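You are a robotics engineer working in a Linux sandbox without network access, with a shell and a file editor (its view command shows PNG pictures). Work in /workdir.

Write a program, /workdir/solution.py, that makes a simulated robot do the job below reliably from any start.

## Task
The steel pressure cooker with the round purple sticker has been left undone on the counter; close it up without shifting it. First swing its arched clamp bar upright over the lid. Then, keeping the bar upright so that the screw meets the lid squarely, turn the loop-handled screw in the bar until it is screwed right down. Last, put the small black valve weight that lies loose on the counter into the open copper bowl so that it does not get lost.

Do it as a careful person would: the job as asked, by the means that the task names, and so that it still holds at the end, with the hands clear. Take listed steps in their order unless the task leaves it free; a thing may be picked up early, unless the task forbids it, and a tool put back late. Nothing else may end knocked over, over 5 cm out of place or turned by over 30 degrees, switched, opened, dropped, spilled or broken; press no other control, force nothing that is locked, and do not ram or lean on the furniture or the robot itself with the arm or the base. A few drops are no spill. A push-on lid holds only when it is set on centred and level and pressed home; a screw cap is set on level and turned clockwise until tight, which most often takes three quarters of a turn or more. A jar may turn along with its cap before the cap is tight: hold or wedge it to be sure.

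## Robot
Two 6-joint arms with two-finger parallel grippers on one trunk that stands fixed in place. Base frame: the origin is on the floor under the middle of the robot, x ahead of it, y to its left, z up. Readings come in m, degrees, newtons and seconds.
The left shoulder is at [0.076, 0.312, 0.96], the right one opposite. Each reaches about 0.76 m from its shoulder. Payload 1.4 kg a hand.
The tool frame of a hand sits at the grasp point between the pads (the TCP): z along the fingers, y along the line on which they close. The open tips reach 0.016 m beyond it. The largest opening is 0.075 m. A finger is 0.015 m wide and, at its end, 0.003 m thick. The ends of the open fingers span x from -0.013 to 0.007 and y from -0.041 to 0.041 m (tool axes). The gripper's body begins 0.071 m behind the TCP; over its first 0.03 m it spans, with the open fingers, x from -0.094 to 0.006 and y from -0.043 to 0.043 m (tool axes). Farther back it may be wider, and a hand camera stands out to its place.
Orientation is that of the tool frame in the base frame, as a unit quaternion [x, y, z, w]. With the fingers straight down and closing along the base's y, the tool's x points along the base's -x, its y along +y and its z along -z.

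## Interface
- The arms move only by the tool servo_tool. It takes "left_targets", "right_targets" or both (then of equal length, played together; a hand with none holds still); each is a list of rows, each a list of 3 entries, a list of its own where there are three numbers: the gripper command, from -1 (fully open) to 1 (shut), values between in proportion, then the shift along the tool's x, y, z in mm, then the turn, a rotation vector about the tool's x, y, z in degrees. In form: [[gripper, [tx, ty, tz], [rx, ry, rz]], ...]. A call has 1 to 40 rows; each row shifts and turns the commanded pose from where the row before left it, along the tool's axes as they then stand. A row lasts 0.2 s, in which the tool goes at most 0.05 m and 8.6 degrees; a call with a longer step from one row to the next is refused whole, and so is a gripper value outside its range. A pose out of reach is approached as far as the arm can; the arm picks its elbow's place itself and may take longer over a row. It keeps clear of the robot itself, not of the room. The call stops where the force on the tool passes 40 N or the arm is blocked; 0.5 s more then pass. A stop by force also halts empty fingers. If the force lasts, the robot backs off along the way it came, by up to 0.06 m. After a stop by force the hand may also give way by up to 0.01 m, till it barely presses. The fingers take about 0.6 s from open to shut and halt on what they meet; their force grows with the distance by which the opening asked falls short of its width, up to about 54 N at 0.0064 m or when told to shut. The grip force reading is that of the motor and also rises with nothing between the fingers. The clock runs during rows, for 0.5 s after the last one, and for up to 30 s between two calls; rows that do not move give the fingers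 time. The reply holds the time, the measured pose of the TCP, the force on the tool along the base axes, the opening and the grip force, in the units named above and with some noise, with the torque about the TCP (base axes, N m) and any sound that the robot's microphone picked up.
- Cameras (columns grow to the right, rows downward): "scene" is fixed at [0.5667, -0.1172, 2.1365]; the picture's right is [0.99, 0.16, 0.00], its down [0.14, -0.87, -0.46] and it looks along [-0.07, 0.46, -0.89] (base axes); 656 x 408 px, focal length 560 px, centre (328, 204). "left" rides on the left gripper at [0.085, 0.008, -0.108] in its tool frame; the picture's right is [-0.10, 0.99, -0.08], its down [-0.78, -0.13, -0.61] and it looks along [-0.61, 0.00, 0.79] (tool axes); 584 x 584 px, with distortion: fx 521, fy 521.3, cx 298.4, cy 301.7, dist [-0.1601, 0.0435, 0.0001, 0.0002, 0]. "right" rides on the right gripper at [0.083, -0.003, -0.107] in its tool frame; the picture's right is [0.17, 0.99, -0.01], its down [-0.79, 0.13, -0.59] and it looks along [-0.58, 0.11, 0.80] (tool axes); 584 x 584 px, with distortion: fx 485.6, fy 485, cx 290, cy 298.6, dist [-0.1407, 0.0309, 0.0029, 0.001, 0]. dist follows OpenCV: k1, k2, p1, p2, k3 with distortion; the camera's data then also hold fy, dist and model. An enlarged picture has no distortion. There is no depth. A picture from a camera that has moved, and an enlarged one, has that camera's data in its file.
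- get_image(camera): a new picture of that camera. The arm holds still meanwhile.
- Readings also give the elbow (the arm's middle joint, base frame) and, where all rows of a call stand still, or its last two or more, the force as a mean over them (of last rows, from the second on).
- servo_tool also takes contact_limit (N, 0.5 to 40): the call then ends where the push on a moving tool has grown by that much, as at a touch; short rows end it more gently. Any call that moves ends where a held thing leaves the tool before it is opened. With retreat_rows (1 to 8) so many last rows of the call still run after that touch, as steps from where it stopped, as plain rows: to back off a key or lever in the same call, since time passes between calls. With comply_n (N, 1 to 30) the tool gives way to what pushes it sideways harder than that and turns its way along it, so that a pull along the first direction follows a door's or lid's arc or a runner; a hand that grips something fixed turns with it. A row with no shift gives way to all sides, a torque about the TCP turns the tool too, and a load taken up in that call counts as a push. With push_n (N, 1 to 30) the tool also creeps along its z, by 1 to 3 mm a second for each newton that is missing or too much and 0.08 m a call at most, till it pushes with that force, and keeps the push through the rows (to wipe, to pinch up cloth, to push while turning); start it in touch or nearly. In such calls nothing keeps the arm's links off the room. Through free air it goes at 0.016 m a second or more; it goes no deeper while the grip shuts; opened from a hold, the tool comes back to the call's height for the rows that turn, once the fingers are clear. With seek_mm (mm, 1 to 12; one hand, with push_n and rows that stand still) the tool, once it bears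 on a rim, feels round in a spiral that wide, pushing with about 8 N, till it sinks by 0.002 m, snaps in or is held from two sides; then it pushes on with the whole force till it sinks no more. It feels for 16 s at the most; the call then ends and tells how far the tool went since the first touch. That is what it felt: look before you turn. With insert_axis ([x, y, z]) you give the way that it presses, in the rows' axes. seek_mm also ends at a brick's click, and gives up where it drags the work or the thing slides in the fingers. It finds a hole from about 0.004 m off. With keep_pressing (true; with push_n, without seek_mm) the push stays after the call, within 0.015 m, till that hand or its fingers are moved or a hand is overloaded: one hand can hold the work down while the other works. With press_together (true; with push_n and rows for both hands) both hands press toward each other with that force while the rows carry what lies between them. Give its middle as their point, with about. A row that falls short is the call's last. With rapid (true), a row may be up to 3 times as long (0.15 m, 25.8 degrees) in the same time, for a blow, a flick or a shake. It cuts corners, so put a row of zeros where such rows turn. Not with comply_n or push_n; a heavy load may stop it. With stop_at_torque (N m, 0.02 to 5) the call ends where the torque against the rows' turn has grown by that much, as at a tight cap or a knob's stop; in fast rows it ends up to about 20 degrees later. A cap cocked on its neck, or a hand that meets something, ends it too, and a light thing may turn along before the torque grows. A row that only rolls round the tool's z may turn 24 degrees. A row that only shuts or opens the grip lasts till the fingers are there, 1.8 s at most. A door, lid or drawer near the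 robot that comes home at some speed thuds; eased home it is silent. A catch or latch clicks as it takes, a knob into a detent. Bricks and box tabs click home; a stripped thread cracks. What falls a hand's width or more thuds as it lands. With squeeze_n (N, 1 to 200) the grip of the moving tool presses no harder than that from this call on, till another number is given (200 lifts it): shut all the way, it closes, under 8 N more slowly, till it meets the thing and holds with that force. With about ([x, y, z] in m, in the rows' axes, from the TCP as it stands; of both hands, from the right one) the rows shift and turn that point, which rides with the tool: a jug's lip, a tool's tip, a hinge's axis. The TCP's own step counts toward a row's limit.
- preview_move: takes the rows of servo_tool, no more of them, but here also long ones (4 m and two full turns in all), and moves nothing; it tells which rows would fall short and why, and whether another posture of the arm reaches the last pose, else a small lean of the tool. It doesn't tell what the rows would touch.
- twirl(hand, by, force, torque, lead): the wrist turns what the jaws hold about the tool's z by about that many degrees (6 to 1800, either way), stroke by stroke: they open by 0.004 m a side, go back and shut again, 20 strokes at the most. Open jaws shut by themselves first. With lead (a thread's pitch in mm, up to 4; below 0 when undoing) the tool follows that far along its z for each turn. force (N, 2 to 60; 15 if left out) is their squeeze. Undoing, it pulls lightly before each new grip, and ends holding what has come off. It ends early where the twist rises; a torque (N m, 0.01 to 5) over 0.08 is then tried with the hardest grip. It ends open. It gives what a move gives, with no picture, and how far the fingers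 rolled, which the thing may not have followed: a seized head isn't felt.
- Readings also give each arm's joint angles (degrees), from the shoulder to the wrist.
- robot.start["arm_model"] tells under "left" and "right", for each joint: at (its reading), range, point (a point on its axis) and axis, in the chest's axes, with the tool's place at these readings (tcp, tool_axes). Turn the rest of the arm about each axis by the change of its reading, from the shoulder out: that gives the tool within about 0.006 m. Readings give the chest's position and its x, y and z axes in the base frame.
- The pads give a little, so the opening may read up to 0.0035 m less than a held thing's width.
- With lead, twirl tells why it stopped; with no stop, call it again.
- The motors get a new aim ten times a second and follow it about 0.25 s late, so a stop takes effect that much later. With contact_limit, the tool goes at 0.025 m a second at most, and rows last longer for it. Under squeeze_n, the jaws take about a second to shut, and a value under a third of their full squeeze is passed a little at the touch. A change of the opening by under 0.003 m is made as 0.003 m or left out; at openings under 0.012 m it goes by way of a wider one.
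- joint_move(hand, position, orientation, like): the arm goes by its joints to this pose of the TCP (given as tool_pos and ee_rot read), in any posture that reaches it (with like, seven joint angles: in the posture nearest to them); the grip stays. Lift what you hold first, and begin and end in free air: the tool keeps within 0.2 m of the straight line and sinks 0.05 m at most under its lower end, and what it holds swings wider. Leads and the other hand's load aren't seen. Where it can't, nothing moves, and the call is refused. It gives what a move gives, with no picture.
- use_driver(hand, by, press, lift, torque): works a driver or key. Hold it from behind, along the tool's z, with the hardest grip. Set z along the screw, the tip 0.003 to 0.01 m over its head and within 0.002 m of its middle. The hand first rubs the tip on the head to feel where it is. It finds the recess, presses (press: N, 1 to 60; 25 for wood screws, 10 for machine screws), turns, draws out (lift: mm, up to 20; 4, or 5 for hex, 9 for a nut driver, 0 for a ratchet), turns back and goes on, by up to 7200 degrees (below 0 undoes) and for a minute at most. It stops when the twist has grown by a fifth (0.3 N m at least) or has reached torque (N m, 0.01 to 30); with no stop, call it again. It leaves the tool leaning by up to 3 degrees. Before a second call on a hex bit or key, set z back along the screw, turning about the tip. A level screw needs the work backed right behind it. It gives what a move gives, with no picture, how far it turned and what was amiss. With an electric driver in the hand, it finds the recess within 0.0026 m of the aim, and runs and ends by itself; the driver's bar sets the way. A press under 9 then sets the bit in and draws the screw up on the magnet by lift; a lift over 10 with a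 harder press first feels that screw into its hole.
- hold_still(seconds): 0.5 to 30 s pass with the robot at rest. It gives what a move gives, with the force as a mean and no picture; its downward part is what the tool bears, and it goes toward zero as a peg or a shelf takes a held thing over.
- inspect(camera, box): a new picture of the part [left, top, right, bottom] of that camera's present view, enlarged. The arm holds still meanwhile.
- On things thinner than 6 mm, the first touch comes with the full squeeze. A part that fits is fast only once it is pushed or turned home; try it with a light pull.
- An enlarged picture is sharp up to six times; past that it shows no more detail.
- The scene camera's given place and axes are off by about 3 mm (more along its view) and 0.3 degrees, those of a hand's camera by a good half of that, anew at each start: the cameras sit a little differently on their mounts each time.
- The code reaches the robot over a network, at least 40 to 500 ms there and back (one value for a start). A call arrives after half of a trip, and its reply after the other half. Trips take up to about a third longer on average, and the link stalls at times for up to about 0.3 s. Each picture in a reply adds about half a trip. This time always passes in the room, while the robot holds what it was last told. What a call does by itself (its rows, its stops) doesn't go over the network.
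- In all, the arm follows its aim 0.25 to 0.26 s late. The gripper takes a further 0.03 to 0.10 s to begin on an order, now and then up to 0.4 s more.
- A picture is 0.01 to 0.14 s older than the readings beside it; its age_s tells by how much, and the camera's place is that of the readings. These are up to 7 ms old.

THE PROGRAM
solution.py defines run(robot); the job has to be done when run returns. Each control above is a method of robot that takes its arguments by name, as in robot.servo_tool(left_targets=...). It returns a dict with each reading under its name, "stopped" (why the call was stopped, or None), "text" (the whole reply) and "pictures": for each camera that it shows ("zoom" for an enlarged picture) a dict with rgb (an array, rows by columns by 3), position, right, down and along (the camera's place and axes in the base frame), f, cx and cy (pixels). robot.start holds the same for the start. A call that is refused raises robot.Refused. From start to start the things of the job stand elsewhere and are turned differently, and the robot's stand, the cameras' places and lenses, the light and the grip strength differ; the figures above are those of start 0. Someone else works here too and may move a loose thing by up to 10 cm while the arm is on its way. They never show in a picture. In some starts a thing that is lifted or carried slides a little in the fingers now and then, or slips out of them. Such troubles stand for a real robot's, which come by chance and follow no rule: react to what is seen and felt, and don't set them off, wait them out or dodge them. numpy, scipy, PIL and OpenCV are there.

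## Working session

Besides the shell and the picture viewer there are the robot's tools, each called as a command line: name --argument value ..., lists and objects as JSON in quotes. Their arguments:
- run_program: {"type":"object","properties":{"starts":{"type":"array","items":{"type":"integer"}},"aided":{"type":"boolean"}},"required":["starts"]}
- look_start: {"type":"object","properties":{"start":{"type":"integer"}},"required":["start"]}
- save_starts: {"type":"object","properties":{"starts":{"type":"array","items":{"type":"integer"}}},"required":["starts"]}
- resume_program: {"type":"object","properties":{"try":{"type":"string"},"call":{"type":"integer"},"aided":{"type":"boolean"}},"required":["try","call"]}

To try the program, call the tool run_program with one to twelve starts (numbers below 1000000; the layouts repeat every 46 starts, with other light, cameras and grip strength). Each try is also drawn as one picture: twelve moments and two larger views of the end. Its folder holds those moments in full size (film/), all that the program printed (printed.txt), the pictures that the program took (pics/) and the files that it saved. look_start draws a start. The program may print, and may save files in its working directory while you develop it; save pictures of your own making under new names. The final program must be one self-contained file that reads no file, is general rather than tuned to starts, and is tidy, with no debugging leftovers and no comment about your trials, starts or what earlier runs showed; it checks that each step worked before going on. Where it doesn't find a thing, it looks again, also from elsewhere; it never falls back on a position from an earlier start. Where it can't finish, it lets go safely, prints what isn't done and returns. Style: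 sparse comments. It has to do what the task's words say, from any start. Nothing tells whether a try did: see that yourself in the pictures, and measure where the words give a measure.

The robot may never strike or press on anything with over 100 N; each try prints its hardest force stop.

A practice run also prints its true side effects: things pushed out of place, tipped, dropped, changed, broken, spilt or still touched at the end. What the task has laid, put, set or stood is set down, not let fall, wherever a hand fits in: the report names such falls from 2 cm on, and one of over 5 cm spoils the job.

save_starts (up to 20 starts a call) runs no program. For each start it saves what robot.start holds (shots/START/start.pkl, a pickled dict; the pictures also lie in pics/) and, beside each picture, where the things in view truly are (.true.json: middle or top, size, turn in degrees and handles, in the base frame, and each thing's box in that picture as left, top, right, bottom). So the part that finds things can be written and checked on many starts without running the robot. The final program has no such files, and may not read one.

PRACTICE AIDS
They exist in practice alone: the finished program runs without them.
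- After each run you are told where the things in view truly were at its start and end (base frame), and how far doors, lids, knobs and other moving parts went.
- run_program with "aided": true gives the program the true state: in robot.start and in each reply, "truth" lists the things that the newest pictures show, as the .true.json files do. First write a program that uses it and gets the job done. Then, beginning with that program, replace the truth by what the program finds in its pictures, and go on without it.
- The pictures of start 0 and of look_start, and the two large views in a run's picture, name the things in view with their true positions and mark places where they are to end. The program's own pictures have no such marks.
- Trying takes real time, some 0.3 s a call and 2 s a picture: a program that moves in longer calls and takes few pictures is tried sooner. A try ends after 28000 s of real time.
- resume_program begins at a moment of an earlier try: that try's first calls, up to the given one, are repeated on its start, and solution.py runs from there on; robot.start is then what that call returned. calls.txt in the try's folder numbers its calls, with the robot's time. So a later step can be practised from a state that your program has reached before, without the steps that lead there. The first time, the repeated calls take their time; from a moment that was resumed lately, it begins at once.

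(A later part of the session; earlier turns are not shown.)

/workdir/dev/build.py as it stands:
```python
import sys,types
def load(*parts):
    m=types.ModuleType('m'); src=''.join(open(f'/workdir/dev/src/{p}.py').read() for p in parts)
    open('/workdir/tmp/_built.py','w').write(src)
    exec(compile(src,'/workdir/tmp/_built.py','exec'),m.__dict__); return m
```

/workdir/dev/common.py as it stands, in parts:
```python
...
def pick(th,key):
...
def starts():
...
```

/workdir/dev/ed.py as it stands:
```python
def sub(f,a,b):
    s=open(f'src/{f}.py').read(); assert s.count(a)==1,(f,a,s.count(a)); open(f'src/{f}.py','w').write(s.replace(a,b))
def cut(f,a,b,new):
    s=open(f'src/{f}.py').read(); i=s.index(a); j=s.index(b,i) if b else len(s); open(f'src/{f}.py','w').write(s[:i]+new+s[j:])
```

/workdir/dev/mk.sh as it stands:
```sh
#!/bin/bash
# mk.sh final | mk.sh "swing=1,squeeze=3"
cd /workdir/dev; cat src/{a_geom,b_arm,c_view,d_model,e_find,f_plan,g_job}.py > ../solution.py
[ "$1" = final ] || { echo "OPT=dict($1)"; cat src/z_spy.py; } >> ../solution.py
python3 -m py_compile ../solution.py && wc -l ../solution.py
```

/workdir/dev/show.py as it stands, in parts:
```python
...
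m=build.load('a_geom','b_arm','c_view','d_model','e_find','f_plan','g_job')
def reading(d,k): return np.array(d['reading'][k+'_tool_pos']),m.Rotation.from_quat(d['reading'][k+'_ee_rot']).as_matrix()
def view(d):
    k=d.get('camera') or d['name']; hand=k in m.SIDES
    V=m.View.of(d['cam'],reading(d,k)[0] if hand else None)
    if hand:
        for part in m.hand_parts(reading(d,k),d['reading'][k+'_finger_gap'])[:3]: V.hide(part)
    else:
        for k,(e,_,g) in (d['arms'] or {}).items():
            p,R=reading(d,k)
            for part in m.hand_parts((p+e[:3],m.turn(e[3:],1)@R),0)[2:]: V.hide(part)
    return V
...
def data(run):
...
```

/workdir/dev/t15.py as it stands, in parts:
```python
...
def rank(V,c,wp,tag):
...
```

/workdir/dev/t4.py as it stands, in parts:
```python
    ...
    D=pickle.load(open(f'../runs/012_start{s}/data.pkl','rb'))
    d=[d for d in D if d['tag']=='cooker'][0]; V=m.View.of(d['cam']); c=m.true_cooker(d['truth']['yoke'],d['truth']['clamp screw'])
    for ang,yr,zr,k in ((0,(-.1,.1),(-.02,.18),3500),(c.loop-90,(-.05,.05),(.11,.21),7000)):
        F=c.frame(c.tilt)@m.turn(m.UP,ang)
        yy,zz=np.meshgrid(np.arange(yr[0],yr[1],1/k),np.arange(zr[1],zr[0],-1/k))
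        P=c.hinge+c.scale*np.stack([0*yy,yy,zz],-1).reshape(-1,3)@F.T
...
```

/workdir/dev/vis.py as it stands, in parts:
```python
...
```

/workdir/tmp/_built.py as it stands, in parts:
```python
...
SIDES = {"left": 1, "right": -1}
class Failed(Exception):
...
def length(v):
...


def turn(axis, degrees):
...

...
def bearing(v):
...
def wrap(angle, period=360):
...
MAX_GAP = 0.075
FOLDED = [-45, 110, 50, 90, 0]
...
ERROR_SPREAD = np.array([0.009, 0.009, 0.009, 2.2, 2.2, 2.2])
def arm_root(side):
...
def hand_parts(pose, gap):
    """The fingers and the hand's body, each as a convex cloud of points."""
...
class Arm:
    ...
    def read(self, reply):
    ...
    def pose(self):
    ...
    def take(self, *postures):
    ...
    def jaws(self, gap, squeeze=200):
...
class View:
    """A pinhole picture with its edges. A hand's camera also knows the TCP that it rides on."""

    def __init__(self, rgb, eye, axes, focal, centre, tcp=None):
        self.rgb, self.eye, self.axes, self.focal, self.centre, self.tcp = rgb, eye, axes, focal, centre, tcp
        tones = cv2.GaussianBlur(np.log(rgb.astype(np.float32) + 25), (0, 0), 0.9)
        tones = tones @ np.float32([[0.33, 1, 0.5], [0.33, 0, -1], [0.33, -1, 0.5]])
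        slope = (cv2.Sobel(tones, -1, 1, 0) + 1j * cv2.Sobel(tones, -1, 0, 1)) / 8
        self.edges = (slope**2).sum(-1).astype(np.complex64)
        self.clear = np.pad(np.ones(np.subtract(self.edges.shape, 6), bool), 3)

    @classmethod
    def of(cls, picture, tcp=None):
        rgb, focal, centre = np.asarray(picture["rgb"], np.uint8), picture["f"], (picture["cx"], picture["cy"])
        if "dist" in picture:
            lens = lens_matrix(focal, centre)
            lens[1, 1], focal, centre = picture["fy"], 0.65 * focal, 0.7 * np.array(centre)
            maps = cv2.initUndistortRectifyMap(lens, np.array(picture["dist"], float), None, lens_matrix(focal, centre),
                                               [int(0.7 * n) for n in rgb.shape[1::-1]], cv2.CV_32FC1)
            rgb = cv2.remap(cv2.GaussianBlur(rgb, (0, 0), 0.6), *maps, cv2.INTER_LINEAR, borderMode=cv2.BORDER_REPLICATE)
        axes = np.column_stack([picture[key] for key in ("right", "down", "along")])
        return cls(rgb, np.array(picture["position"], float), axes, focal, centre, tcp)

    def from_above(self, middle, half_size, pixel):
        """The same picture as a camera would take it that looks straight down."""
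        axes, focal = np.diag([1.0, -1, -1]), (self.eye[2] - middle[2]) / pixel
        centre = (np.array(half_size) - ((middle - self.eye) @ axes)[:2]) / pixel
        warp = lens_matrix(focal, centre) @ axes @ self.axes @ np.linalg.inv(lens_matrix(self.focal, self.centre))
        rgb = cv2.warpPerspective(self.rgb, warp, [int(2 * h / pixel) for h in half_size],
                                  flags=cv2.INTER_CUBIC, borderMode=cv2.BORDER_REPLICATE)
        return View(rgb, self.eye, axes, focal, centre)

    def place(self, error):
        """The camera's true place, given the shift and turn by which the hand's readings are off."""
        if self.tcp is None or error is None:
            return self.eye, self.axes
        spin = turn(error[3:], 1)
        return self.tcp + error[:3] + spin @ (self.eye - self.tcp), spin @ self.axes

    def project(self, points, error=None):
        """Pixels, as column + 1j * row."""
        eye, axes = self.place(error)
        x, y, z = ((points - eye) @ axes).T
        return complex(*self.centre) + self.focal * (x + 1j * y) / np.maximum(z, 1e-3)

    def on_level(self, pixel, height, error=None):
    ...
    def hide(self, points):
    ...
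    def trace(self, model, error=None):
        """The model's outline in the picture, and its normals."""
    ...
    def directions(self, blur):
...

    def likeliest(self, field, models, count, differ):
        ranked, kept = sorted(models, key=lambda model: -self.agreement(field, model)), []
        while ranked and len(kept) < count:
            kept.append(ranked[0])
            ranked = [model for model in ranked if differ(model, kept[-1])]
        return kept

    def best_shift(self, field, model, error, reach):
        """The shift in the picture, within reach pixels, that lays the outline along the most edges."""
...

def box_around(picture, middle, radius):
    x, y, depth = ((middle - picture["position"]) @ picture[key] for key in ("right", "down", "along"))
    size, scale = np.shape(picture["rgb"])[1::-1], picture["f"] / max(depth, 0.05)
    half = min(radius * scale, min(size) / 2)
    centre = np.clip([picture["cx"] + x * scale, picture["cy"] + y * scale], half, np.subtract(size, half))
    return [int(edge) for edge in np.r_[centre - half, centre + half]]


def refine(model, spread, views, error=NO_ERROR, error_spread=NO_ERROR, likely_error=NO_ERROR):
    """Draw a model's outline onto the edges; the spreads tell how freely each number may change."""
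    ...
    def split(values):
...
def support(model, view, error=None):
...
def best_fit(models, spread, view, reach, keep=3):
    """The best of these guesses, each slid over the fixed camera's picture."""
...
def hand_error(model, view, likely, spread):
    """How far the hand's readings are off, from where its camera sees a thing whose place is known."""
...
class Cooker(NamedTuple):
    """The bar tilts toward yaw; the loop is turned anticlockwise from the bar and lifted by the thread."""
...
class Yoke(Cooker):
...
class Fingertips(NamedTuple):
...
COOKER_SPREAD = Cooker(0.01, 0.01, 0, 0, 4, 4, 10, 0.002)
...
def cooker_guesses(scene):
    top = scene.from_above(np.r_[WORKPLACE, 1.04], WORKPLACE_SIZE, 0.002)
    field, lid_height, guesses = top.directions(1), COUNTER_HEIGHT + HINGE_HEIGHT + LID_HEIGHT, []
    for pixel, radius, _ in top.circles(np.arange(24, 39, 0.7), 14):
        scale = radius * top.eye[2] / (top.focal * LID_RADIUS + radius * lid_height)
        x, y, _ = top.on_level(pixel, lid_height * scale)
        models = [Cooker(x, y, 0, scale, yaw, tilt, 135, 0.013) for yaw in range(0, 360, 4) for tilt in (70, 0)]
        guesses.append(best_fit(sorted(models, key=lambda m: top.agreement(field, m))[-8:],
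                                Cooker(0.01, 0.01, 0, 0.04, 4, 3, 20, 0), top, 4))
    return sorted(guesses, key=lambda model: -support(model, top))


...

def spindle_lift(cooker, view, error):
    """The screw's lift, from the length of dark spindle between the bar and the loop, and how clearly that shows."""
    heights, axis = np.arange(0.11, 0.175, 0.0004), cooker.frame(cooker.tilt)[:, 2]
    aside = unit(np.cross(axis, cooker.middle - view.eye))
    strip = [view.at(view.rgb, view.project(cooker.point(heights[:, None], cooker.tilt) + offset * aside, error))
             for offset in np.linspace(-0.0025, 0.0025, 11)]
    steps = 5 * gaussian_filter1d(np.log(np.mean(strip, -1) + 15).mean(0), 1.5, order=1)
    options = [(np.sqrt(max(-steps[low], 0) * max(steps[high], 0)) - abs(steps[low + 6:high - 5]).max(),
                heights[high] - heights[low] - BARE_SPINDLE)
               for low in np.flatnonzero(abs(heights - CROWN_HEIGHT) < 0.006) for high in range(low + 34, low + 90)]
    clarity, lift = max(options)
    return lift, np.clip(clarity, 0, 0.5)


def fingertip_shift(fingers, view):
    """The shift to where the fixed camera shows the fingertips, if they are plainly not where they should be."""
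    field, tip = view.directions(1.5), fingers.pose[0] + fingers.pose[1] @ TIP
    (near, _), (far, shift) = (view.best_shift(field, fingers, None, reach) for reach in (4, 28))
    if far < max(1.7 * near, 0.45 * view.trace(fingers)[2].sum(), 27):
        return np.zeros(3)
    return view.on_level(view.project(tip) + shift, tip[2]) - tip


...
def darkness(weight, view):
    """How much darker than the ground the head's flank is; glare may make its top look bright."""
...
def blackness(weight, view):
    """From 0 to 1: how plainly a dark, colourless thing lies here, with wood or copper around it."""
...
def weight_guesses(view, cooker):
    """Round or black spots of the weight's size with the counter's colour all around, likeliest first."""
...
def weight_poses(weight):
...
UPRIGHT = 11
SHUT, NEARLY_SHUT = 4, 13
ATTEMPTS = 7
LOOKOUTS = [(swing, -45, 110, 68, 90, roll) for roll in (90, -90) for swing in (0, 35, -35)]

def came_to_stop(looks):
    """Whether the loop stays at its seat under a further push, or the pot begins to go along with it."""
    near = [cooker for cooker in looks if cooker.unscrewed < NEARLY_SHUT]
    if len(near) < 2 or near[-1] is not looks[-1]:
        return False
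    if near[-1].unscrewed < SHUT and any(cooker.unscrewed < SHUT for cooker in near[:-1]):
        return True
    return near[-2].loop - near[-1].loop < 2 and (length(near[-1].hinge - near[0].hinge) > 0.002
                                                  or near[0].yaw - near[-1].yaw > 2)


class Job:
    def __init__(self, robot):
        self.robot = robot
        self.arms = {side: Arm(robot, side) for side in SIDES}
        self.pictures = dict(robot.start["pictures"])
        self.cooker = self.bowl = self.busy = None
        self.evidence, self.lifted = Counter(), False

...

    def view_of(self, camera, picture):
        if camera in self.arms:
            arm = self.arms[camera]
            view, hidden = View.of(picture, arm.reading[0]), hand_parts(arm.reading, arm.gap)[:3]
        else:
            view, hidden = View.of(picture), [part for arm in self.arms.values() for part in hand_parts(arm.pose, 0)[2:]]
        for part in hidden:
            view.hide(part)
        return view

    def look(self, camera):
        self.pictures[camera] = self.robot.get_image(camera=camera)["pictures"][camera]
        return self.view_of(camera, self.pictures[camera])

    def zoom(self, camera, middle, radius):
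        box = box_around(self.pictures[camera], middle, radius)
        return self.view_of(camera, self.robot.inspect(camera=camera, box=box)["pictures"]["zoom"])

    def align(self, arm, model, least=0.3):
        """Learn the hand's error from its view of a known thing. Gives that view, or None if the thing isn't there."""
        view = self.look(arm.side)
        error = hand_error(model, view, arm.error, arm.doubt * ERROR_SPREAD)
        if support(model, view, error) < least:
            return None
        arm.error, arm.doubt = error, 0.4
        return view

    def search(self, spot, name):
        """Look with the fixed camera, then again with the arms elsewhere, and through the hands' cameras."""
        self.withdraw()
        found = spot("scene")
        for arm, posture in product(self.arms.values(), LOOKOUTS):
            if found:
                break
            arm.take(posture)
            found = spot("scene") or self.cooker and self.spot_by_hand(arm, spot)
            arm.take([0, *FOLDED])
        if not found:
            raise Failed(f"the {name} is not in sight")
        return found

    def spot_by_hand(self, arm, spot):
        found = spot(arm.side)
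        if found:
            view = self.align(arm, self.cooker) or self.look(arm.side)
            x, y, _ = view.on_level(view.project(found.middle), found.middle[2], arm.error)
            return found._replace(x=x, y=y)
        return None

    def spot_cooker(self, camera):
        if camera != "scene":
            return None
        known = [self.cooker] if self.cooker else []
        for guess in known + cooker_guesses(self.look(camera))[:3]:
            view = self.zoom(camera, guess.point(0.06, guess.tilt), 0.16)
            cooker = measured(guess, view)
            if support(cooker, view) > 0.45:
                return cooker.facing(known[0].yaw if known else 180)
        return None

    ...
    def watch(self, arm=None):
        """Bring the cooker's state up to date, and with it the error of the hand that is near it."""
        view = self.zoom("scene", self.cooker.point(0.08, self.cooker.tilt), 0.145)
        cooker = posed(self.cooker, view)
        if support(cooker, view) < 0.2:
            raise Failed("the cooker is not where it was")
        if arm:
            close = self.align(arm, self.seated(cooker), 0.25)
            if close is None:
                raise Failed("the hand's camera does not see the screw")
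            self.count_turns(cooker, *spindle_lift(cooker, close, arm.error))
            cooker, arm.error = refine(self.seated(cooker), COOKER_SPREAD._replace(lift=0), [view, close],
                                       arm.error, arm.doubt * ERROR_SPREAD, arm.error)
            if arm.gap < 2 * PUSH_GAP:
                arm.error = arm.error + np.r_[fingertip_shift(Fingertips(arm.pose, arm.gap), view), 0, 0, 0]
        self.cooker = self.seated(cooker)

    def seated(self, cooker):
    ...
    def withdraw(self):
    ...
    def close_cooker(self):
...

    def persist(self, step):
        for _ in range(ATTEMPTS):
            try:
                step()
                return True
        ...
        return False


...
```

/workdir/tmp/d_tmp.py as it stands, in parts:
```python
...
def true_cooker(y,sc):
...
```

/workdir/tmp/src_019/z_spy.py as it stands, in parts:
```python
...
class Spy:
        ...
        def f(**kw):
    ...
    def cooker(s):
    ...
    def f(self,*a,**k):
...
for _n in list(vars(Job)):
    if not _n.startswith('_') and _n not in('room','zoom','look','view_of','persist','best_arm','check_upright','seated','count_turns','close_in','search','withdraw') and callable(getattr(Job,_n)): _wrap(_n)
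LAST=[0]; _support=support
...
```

View /workdir/tmp/a.png

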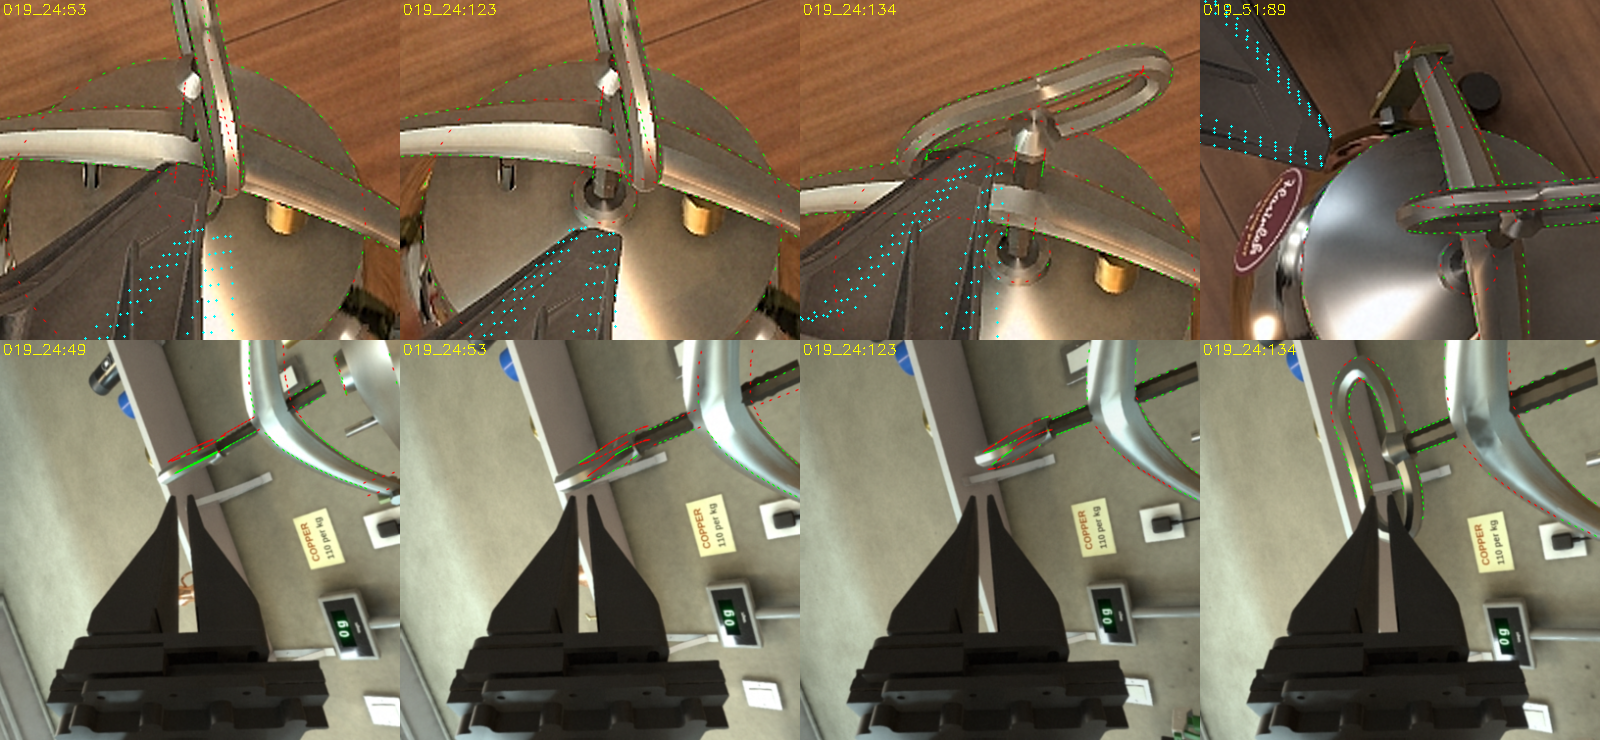

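```bash
cd /workdir/dev; cat > t43.py <<'E'
from show import *
from multiprocessing import Pool
def work(a):
    run,n=a.split(':'); D=data(run); i=[k for k,d in enumerate(D) if d['n']>=int(n) and 'after' in d and d['name']!='zoom'][0]; d=D[i]
    H=view(d); c=m.Cooker(*d['after']); t=true_cooker(m,d['truth']); c=c._replace(lift=t.lift); e0=d['result']; R=[]
    rng=np.random.default_rng(1)
    for k in range(8):
        e=m.hand_error(c,H,e0+rng.normal(size=6)*m.ERROR_SPREAD*.8,m.ERROR_SPREAD)
        for _ in range(3): e=m.refine(c,np.zeros(8),[H],e,m.ERROR_SPREAD,e)[1]
        R.append((m.support(c,H,e),e))
    R.sort(key=lambda r:-r[0]); f=lambda e:np.round(e*[1000,1000,1000,10,10,10]).astype(int).tolist()
    return '%s was %.2f %s\n'%(a,m.support(c,H,e0),f(e0))+'\n'.join('     %.2f %s'%(s,f(e)) for s,e in R[:8:3])
if __name__=='__main__': print('\n'.join(Pool(2).map(work,sys.argv[1:])))
E
time OMP_NUM_THREADS=1 OPENBLAS_NUM_THREADS=1 python3 t43.py 019_24:49 019_24:53 019_24:123 019_24:134 019_51:79 019_51:100; grep -A3 -m2 TIP ../runs/019_start51/log.txt
```

```text
019_24:49 was 0.50 [-19, 1, -13, 35, 33, 32]
     0.54 [-14, -3, -22, 46, -17, 39]
     0.53 [-8, -4, -14, 54, 18, 41]
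     0.48 [-24, -6, -11, 38, 46, 56]
019_24:53 was 0.32 [-21, -1, -12, 37, 36, 38]
     0.50 [-39, 1, -16, 85, 20, 3]
     0.45 [-41, -1, -17, 68, 22, 31]
     0.42 [-33, -5, -11, 62, 68, 68]
019_24:123 was 0.43 [-4, -5, -14, 65, 22, 48]
     0.56 [-1, -1, -16, 65, 1, 14]
     0.50 [-5, -8, -12, 64, 48, 67]
     0.44 [-4, -5, -12, 75, 33, 39]
019_24:134 was 0.58 [-3, -7, -15, 62, 19, 45]
     0.62 [-3, -7, -15, 61, 8, 44]
     0.61 [-3, -7, -15, 61, 8, 44]
     0.59 [-6, -6, -16, 58, 31, 41]
019_51:79 was 0.56 [-16, -2, 18, 0, -26, 1]
     0.59 [-14, -3, 23, 9, 6, 6]
     0.57 [-17, -1, 20, 3, -13, 5]
     0.57 [-20, -1, 16, -6, -41, 6]
019_51:100 was 0.67 [-15, -5, 18, -2, -23, 1]
     0.67 [-17, -5, 18, -1, -23, 12]
     0.67 [-17, -5, 17, -1, -24, 15]
     0.67 [-17, -5, 18, -1, -23, 13]
STOP 0    TIP [7, 0, 0]
  watch 66 seen 0.2/978(lift+39) true 0/978/2mm/-1 err [-8, -1, 17] [2, -32, -8] sup 0.55 
   watch 77 seen 0.4/901(lift+59) true -0/900/2mm/-1 err [-15, -5, 18] [-1, -26, -7] sup 0.62 
  stroke 85  skew 37 False
STOP 0    TIP [7, 0, 0]
  watch 89 seen 0.2/799(lift+69) true 0/799/2mm/-1 err [-9, -1, 18] [0, -26, 2] sup 0.54 
   watch 100 seen 0.3/722(lift+77) true -0/722/2mm/-1 err [-16, -5, 18] [-1, -23, 2] sup 0.67 
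  stroke 108  skew 38 False
real	0m36.005s
user	1m2.974s
sys	0m1.580s
```

```bash
cd /workdir/dev; cat > t44.py <<'E'
from show import *
from multiprocessing import Pool
def work(run):
    D=data(run); out=[]
    for i,d in enumerate(D):
        if 'after' in d and d['name'] in m.SIDES and D[i-1]['name']=='zoom' and 'turn_screw' in d['tag']:
            k=d['camera']; V=view(D[i-1]); e=d['result']; p,R=reading(d,k); f=m.Fingertips((p+e[:3],m.turn(e[3:],1)@R),d['reading'][k+'_finger_gap'])
            field=V.directions(1.5); tip=f.pose[0]+f.pose[1]@m.TIP; n=V.trace(f)[2].sum()
            r=[V.best_shift(field,f,None,reach) for reach in (4,28,48)]
            out.append((run,d['n'],'stroke' in d['tag'],n,[(s,np.round((V.on_level(V.project(tip)+q,tip[2])-tip)[:2]*1000).astype(int).tolist()) for s,q in r]))
    return out
if __name__=='__main__':
    runs=[p.split('/')[2] for p in sorted(glob.glob('../runs/01[7-9]_*/data.pkl'))]
    R=sum(Pool(2).map(work,runs,1),[]); pickle.dump(R,open('../tmp/t44.pkl','wb'))
E
time OMP_NUM_THREADS=1 OPENBLAS_NUM_THREADS=1 python3 t44.py; python3 - <<'E'
import pickle,numpy as np
R=pickle.load(open('/workdir/tmp/t44.pkl','rb')); print(len(R))
for run,n,st,cnt,r in R:
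    if np.hypot(*r[2][1])>11 : print(run[1:].replace('start',''),n,'S' if st else 'P',cnt,'%.0f | %.0f %s | %.0f %s'%(r[0][0],*r[1],*r[2]),'TRIG' if r[2][0]>max(1.7*r[0][0],.45*cnt,27) else '')
E
```

```text
598
17_10 108 P 93 49 | 50 [-8, 8] | 50 [-8, 8] 
17_10 177 P 93 48 | 50 [-9, 7] | 50 [-9, 7] 
17_13 46 P 92 17 | 59 [-12, 8] | 59 [-12, 8] TRIG
17_13 56 P 92 8 | 57 [-13, 7] | 57 [-13, 7] TRIG
17_13 66 P 92 14 | 58 [-12, 9] | 58 [-12, 9] TRIG
17_20 83 S 93 40 | 40 [0, 0] | 41 [-29, 14] 
17_20 128 S 93 38 | 38 [1, -1] | 41 [-29, 14] 
17_20 171 S 93 45 | 45 [1, -1] | 45 [-26, 14] 
17_20 180 S 93 41 | 41 [0, 0] | 41 [-25, 15] 
17_42 59 S 91 45 | 50 [-14, 1] | 50 [-14, 1] 
17_42 106 S 91 42 | 48 [-14, 2] | 48 [-14, 2] 
17_42 129 S 91 40 | 47 [-15, 4] | 47 [-15, 4] 
17_42 172 S 91 41 | 48 [-15, 2] | 48 [-15, 2] 
17_6 96 S 92 41 | 51 [-10, -5] | 51 [-10, -5] 
17_6 142 S 92 42 | 50 [-10, -5] | 50 [-10, -5] 
18_13 47 P 92 20 | 56 [-11, 7] | 56 [-11, 7] TRIG
18_13 51 P 92 -3 | 48 [-14, 7] | 48 [-14, 7] TRIG
18_13 62 S 92 17 | 53 [-13, 5] | 53 [-13, 5] TRIG
18_13 73 P 92 1 | 48 [-11, 6] | 48 [-11, 6] TRIG
18_13 84 S 92 21 | 55 [-13, 9] | 55 [-13, 9] TRIG
18_13 96 P 92 1 | 50 [-10, 5] | 50 [-10, 5] TRIG
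18_13 107 S 92 18 | 55 [-12, 8] | 55 [-12, 8] TRIG
18_13 118 P 92 6 | 47 [-12, 6] | 47 [-12, 6] TRIG
18_13 129 S 92 19 | 54 [-13, 3] | 54 [-13, 3] TRIG
18_13 174 S 92 22 | 53 [-11, 2] | 53 [-11, 2] TRIG
18_2 86 S 93 46 | 46 [-3, -1] | 48 [-24, 17] 
18_2 204 S 93 42 | 42 [2, 2] | 44 [-25, 19] 
18_2 207 S 93 41 | 41 [2, 2] | 44 [-25, 19] 
18_2 210 S 93 42 | 42 [-2, 1] | 43 [-25, 20] 
18_51 125 S 93 25 | 31 [4, 4] | 32 [4, 34] 
19_11 171 S 92 38 | 41 [-3, 3] | 42 [-27, -16] 
19_18 110 S 91 26 | 33 [11, 5] | 33 [11, 5] 
19_18 179 S 91 25 | 38 [14, 7] | 38 [14, 7] 
19_18 182 S 91 15 | 34 [8, 10] | 37 [-13, 20] 
19_24 49 P 93 1 | 34 [20, -1] | 50 [24, -3] TRIG
19_24 53 P 93 8 | 38 [21, 4] | 50 [25, 3] TRIG
19_24 64 S 93 -10 | 39 [22, 2] | 42 [23, 0] TRIG
19_24 76 P 93 9 | 43 [21, 4] | 48 [24, 2] TRIG
19_24 109 S 93 23 | 40 [8, 3] | 40 [-4, 32] 
19_24 134 S 93 22 | 40 [7, 3] | 40 [-6, 33] 
19_24 156 S 93 22 | 39 [8, 3] | 42 [-5, 34] 
19_24 178 S 93 25 | 40 [8, 2] | 43 [-4, 32] TRIG
19_24 189 P 93 10 | 53 [11, 2] | 53 [11, 2] TRIG
19_24 200 S 93 37 | 44 [5, 2] | 44 [-6, 31] 
19_25 82 P 80 33 | 33 [3, -1] | 34 [30, -24] 
19_25 93 S 80 32 | 32 [1, -2] | 32 [-2, 28] 
19_25 105 P 80 34 | 34 [1, 0] | 35 [29, -16] 
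19_25 128 P 80 32 | 32 [3, 1] | 35 [30, -21] 
19_25 151 P 80 34 | 34 [3, -1] | 34 [30, -16] 
19_25 184 S 80 27 | 30 [4, -2] | 32 [1, 27] 
19_25 190 S 80 30 | 30 [3, -1] | 32 [1, 29] 
19_8 140 S 92 15 | 31 [9, 1] | 32 [-9, 31] 
19_8 183 S 92 16 | 33 [-17, -10] | 37 [26, -11] 
real	0m15.858s
user	0m24.215s
sys	0m4.977s
```

```bash
cd /workdir/dev; python3 - <<'E'
from ed import *
sub('c_view','''    """A pinhole picture with its edges. A hand's camera also knows the TCP that it rides on."""

    def __init__(self, rgb, eye, axes, focal, centre, tcp=None):
        self.rgb, self.eye, self.axes, self.focal, self.centre, self.tcp = rgb, eye, axes, focal, centre, tcp
''','''    """A pinhole picture with its edges."""

    def __init__(self, rgb, eye, axes, focal, centre):
        self.rgb, self.eye, self.axes, self.focal, self.centre, self.mount = rgb, eye, axes, focal, centre, None
''')
sub('c_view','def of(cls, picture, tcp=None):','def of(cls, picture):')
sub('c_view','axes, focal, centre, tcp)\n\n    def from_above','axes, focal, centre)\n\n    def from_above')
cut('c_view','    def place(self, error):','    def project(','''    def ride_on(self, tcp, error):
        self.mount = tcp, self.eye - tcp, self.axes
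        self.eye, self.axes = self.place(error)

    def place(self, error):
        """The camera's true place, given the shift and turn by which the hand's readings are off."""
        if self.mount is None or error is None:
            return self.eye, self.axes
        (tcp, offset, axes), spin = self.mount, turn(error[3:], 1)
        return tcp + error[:3] + spin @ offset, spin @ axes

''')
cut('c_view','def box_around(','    size, scale =','''def box_around(picture, view, middle, radius):
    x, y, depth = (middle - view.eye) @ view.axes
''')
cut('e_find','    (near, _), (far, shift) =','        return np.zeros(3)','''    (near, _), (far, shift) = (view.best_shift(field, fingers, None, reach) for reach in (4, 48))
    if far < max(1.7 * near, (0.44 + 0.0015 * abs(shift)) * view.trace(fingers)[2].sum(), 27):
''')
sub('e_find','def spindle_lift(','''def seen_twice(cooker, view, close, error, spread):
    """The cooker and the hand's error that best fit both the fixed camera's view and the hand's."""
    fits = [refine(cooker._replace(loop=cooker.loop + more), COOKER_SPREAD._replace(lift=0), [view, close],
                   error, spread, error) for more in (0, 7, 15, -12)]
    return max(fits, key=lambda fit: support(fit[0], view) + support(fit[0], close, fit[1]))


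def spindle_lift(''')
sub('g_job','LOOKOUTS = [(swing, -45, 110, 68, 90, roll) for roll in (90, -90) for swing in (0, 35, -35)]','LOOKOUTS = [(aside, -15, 65, 83, 90, roll) for aside, roll in ((-15, -90), (15, 90), (-25, 90), (25, -90))]')
sub('g_job','''    if near[-1].unscrewed < SHUT and any(cooker.unscrewed < SHUT for cooker in near[:-1]):
''','''    if sum(cooker.unscrewed < SHUT for cooker in near) >= 3:
''')
sub('g_job','''        self.pictures = dict(robot.start["pictures"])
''','''        self.latest = {}
''')
cut('g_job','    def view_of(','    def align(','''    def view_of(self, camera, picture):
        view = View.of(picture)
        for arm in self.arms.values():
            parts = hand_parts(arm.pose, arm.gap)
            if camera == arm.side:
                view.ride_on(arm.reading[0], arm.error)
            for part in {arm.side: parts[:3], "scene": parts[2:]}.get(camera, []):
                view.hide(part)
        return view

    def look(self, camera):
        picture = self.robot.get_image(camera=camera)["pictures"][camera]
        view = self.view_of(camera, picture)
        self.latest[camera] = picture, view
        return view

    def zoom(self, camera, middle, radius):
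        box = box_around(*self.latest[camera], middle, radius)
        return self.view_of(camera, self.robot.inspect(camera=camera, box=box)["pictures"]["zoom"])

''')
cut('g_job','    def search(','    def spot_cooker(','''    def search(self, spot, name):
        """Look with the fixed camera, then again with the arms elsewhere, and through the hands' cameras."""
        self.withdraw()
        found = spot("scene")
        for lookout, arm in product(LOOKOUTS, self.arms.values()):
            found = found or self.look_out(arm, lookout, spot)
        if not found:
            raise Failed(f"the {name} is not in sight")
        return found

    def look_out(self, arm, lookout, spot):
        toward = -SIDES[arm.side] * bearing(self.cooker.hinge - arm_root(arm.side)) if self.cooker else 0
        arm.jaws(MAX_GAP)
        arm.take([min(toward + lookout[0], 60), *lookout[1:]])
        found = spot("scene")
        if self.cooker and not found:
            self.align(arm, self.cooker)
            found = spot(arm.side)
        arm.take([0, *FOLDED])
        return found

''')
sub('g_job','''            cooker, arm.error = refine(self.seated(cooker), COOKER_SPREAD._replace(lift=0), [view, close],
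                                       arm.error, arm.doubt * ERROR_SPREAD, arm.error)
''','''            cooker, arm.error = seen_twice(self.seated(cooker), view, close, arm.error, arm.doubt * ERROR_SPREAD)
''')
cut('g_job','    def persist(self','',"""    def recheck_cooker(self):
        self.withdraw()
        self.watch()
        if self.cooker.tilt > UPRIGHT or self.cooker.unscrewed > 2 * NEARLY_SHUT:
            self.close_cooker()

    def persist(self, step):
        for _ in range(ATTEMPTS):
            try:
                step()
                return True
            except (Failed, self.robot.Refused) as trouble:
                print("Trouble:", trouble)
        return False


def run(robot):
    job = Job(robot)
    job.persist(job.raise_arms)
    if not job.persist(job.close_cooker):
        print("Not done: the cooker is not closed, and the valve weight is not in the bowl.")
    elif not job.persist(job.stow_weight):
        print("Not done: the cooker is closed, but the valve weight is not in the bowl.")
    elif not job.persist(job.recheck_cooker):
        print("Not done: the valve weight is in the bowl, but the cooker no longer shows as closed.")
    else:
        print("Done: the cooker is closed and the valve weight is in the bowl.")
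    job.persist(job.withdraw)
""")
s=open('show.py').read()
s=s.replace("V=m.View.of(d['cam'],reading(d,k)[0] if hand else None)\n    if hand:\n","V=m.View.of(d['cam'])\n    if hand:\n        V.ride_on(reading(d,k)[0],m.NO_ERROR)\n")
open('show.py','w').write(s)
E
cat t8.py; grep -n "\.tcp\|self.pictures" src/*.py
```

```text
import build,time,sys
from vis import *
from common import *
from multiprocessing import Pool
m=build.load('a_geom','b_arm','c_view','d_model','e_find')
def one(s):
    st,th=load(s); T={k:pick(th,k) for k in ('yoke','clamp screw','pressure cooker valve','copper')}; c0=true_cooker(m,T)
    V=m.View.of(st['pictures']['scene']); t=time.time()
    G=m.cooker_guesses(V); rank=[i for i,g in enumerate(G) if m.length(g.middle-c0.middle)<0.03]
    c=G[rank[0]] if rank else c0; other=[m.support(g,V) for i,g in enumerate(G) if i not in rank][0]
    B=m.bowl_guesses(V,c); rb=[i for i,g in enumerate(B) if m.length(g.middle[:2]-T['copper']['centre'][:2])<0.02]
    ob=[m.bowl_likeness(g,V) for i,g in enumerate(B) if i not in rb][0]
    top=V.from_above(np.r_[m.WORKPLACE,c.counter],m.WORKPLACE_SIZE,0.002)
    W=m.dark_spots(top,c.counter,c.scale); rw=[i for i,g in enumerate(W) if m.length(g[1][:2]-T['pressure cooker valve']['centre'][:2])<0.02]
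    return [s,(rank+[-1])[0],m.support(c,V),other,c.scale-c0.scale,(rb+[-1])[0],m.bowl_likeness(B[(rb+[0])[0]],V),ob,(rw+[-1])[0],W[(rw+[0])[0]][0],[w[0] for i,w in enumerate(W) if i not in rw][0],len(W),time.time()-t]
with Pool(2) as p: R=np.array(p.map(one,starts()))
np.set_printoptions(precision=2)
print(R.min(0),R.mean(0),R.max(0),sep='\n'); print(R[(R[:,1]!=0)|(R[:,5]!=0)|(R[:,8]!=0)])
```

```bash
cd /workdir/dev; python3 - <<'E'
from ed import *
cut('e_find','        models = [Cooker(x, y, 0, scale, yaw, tilt, 135','    return sorted(guesses, key=lambda model: -support(model, top))','''        yokes = [Yoke(x, y, 0, scale, yaw, tilt, 0, 0.013) for yaw in range(0, 360, 4) for tilt in (70, 50, 0)]
        models = [Cooker(*yoke)._replace(loop=loop) for yoke in top.likeliest(field, yokes, 24)
                  for loop in range(0, 180, 15)]
        guesses.append(best_fit(top.likeliest(field, models, 8), Cooker(0.01, 0.01, 0, 0.04, 4, 3, 20, 0), top, 4))
''')
sub('c_view','def likeliest(self, field, models, count, differ):','def likeliest(self, field, models, count, differ=tuple.__ne__):')
E
cat > t45.py <<'E'
import build,time,sys
from vis import *
from common import *
from multiprocessing import Pool
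m=build.load('a_geom','b_arm','c_view','d_model','e_find')
def one(s):
    st,th=load(s); T={k:pick(th,k) for k in ('yoke','clamp screw','pressure cooker valve','copper')}; c0=true_cooker(m,T)
    V=m.View.of(st['pictures']['scene']); t=time.time()
    G=m.cooker_guesses(V); rank=[i for i,g in enumerate(G) if m.length(g.middle-c0.middle)<0.03]
    c=G[rank[0]] if rank else c0; other=[m.support(g,V) for i,g in enumerate(G) if i not in rank][0]
    return [s,(rank+[-1])[0],m.support(c,V),other,c.scale-c0.scale,m.wrap(c.yaw-c0.yaw),c.tilt-c0.tilt,m.wrap(c.loop-c0.loop,180),time.time()-t]
with Pool(2) as p: R=np.array(p.map(one,starts()))
np.set_printoptions(precision=2)
print(R.min(0),R.mean(0),R.max(0),sep='\n'); print(R[(R[:,1]!=0)|(abs(R[:,5:8]).max(1)>10)])
E
time OMP_NUM_THREADS=1 OPENBLAS_NUM_THREADS=1 python3 t45.py; cat > t46.py <<'E'
from show import *
D=data('019_51'); by={d['n']:d for d in D}
for n in (238,261,270,306,330):
    d=by[n]; V=view(d); c=m.Cooker(*d['cooker']); e0=d['arms'][d['camera']][0]
    e=m.hand_error(c,V,e0,m.ERROR_SPREAD); print(n,e0,e,m.support(c,V,e))
    if n==238:
        w=np.array(d['truth']['pressure cooker valve']['centre'])
        V.eye,V.axes=V.place(e); G=m.weight_guesses(V,c); print([np.round((g.middle-w)[:2]*1000).tolist() for g in G])
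        Z=view(by[239]); Z.eye,Z.axes=Z.place(e)
        for g in G[:2]:
            f=m.best_fit(m.weight_poses(g),m.WEIGHT_SPREAD,Z,14,20); print(np.round(f,3),m.support(f,Z),m.darkness(f,Z),m.blackness(f,Z))
E
python3 t46.py
```

```text
[ 0.   -1.    0.47  0.06 -0.01 -0.78 -1.2  -5.    5.96]
[29.5  -0.03  0.65  0.38  0.   -0.13  0.32 -0.05  8.39]
[59.    0.    0.75  0.51  0.02  1.21  1.68  4.68 12.25]
[[49.   -1.    0.54  0.43  0.    0.    0.    0.    7.26]
 [56.   -1.    0.47  0.46  0.    0.    0.    0.   11.71]]
238 [-0.0141 -0.0026  0.0173 -0.0525 -2.8952  0.2752] [-0.0138 -0.0059  0.0189 -1.6818 -3.512  -0.3845] 0.6278035480557173
[[-25.0, 2.0], [-5.0, -2.0], [-187.0, 547.0], [49.0, 146.0], [68.0, -50.0], [35.0, 119.0], [-199.0, 571.0]]
[ 0.646 -0.035  0.83   0.922 -0.001  0.   ] 0.19874413754559211 0.11733481376125088 0.0
[ 0.672 -0.043  0.83   0.922  0.003  0.   ] 0.6246419610670485 0.7654002334585139 0.625
261 [-0.0141 -0.0026  0.0173 -0.0525 -2.8952  0.2752] [-0.0141 -0.0026  0.0173 -0.0525 -2.8952  0.2752] 0.0
270 [-0.0141 -0.0026  0.0173 -0.0525 -2.8952  0.2752] [-0.0136 -0.0039  0.0187 -1.1096 -3.5082 -0.6104] 0.5682303018235701
306 [-0.0023 -0.0016  0.0168 -0.0194 -0.9594  0.551 ] [-0.0055 -0.0024  0.0184  0.4979 -2.1771  0.4155] 0.6355645170264386
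330 [-0.0023 -0.0016  0.0168 -0.0194 -0.9594  0.551 ] [-0.006  -0.0011  0.0189  0.0834 -1.8312  0.0471] 0.5890895101027683
real	4m15.572s
user	8m11.935s
sys	0m5.827s
```

```bash
cd /workdir/dev; python3 - <<'E'
from ed import *
cut('e_find','        yokes = [Yoke(x, y, 0, scale, yaw, tilt, 0, 0.013)','    return sorted(guesses, key=lambda model: -support(model, top))','''        models = [Cooker(x, y, 0, scale, *angles, 0.013) for angles in product(range(0, 360, 4), (70, 0), (45, 135))]
        guesses.append(best_fit(top.likeliest(field, models, 16), Cooker(0.01, 0.01, 0, 0.04, 4, 3, 20, 0), top, 4, 4))
''')
E
time OMP_NUM_THREADS=1 OPENBLAS_NUM_THREADS=1 python3 t45.py; sed -i "s/'withdraw') and callable/'withdraw','look_out') and callable/" src/z_spy.py; ./mk.sh "attempts=4"
```

```text
[ 0.    0.    0.54  0.13 -0.01 -0.76 -1.13 -1.79  6.27]
[29.5   0.    0.65  0.36  0.   -0.11  0.29  0.07  8.99]
[59.    0.    0.75  0.5   0.03  1.4   1.68  1.75 13.13]
[]
1523 ../solution.py
real	4m43.748s
user	8m49.711s
sys	0m5.103s
```

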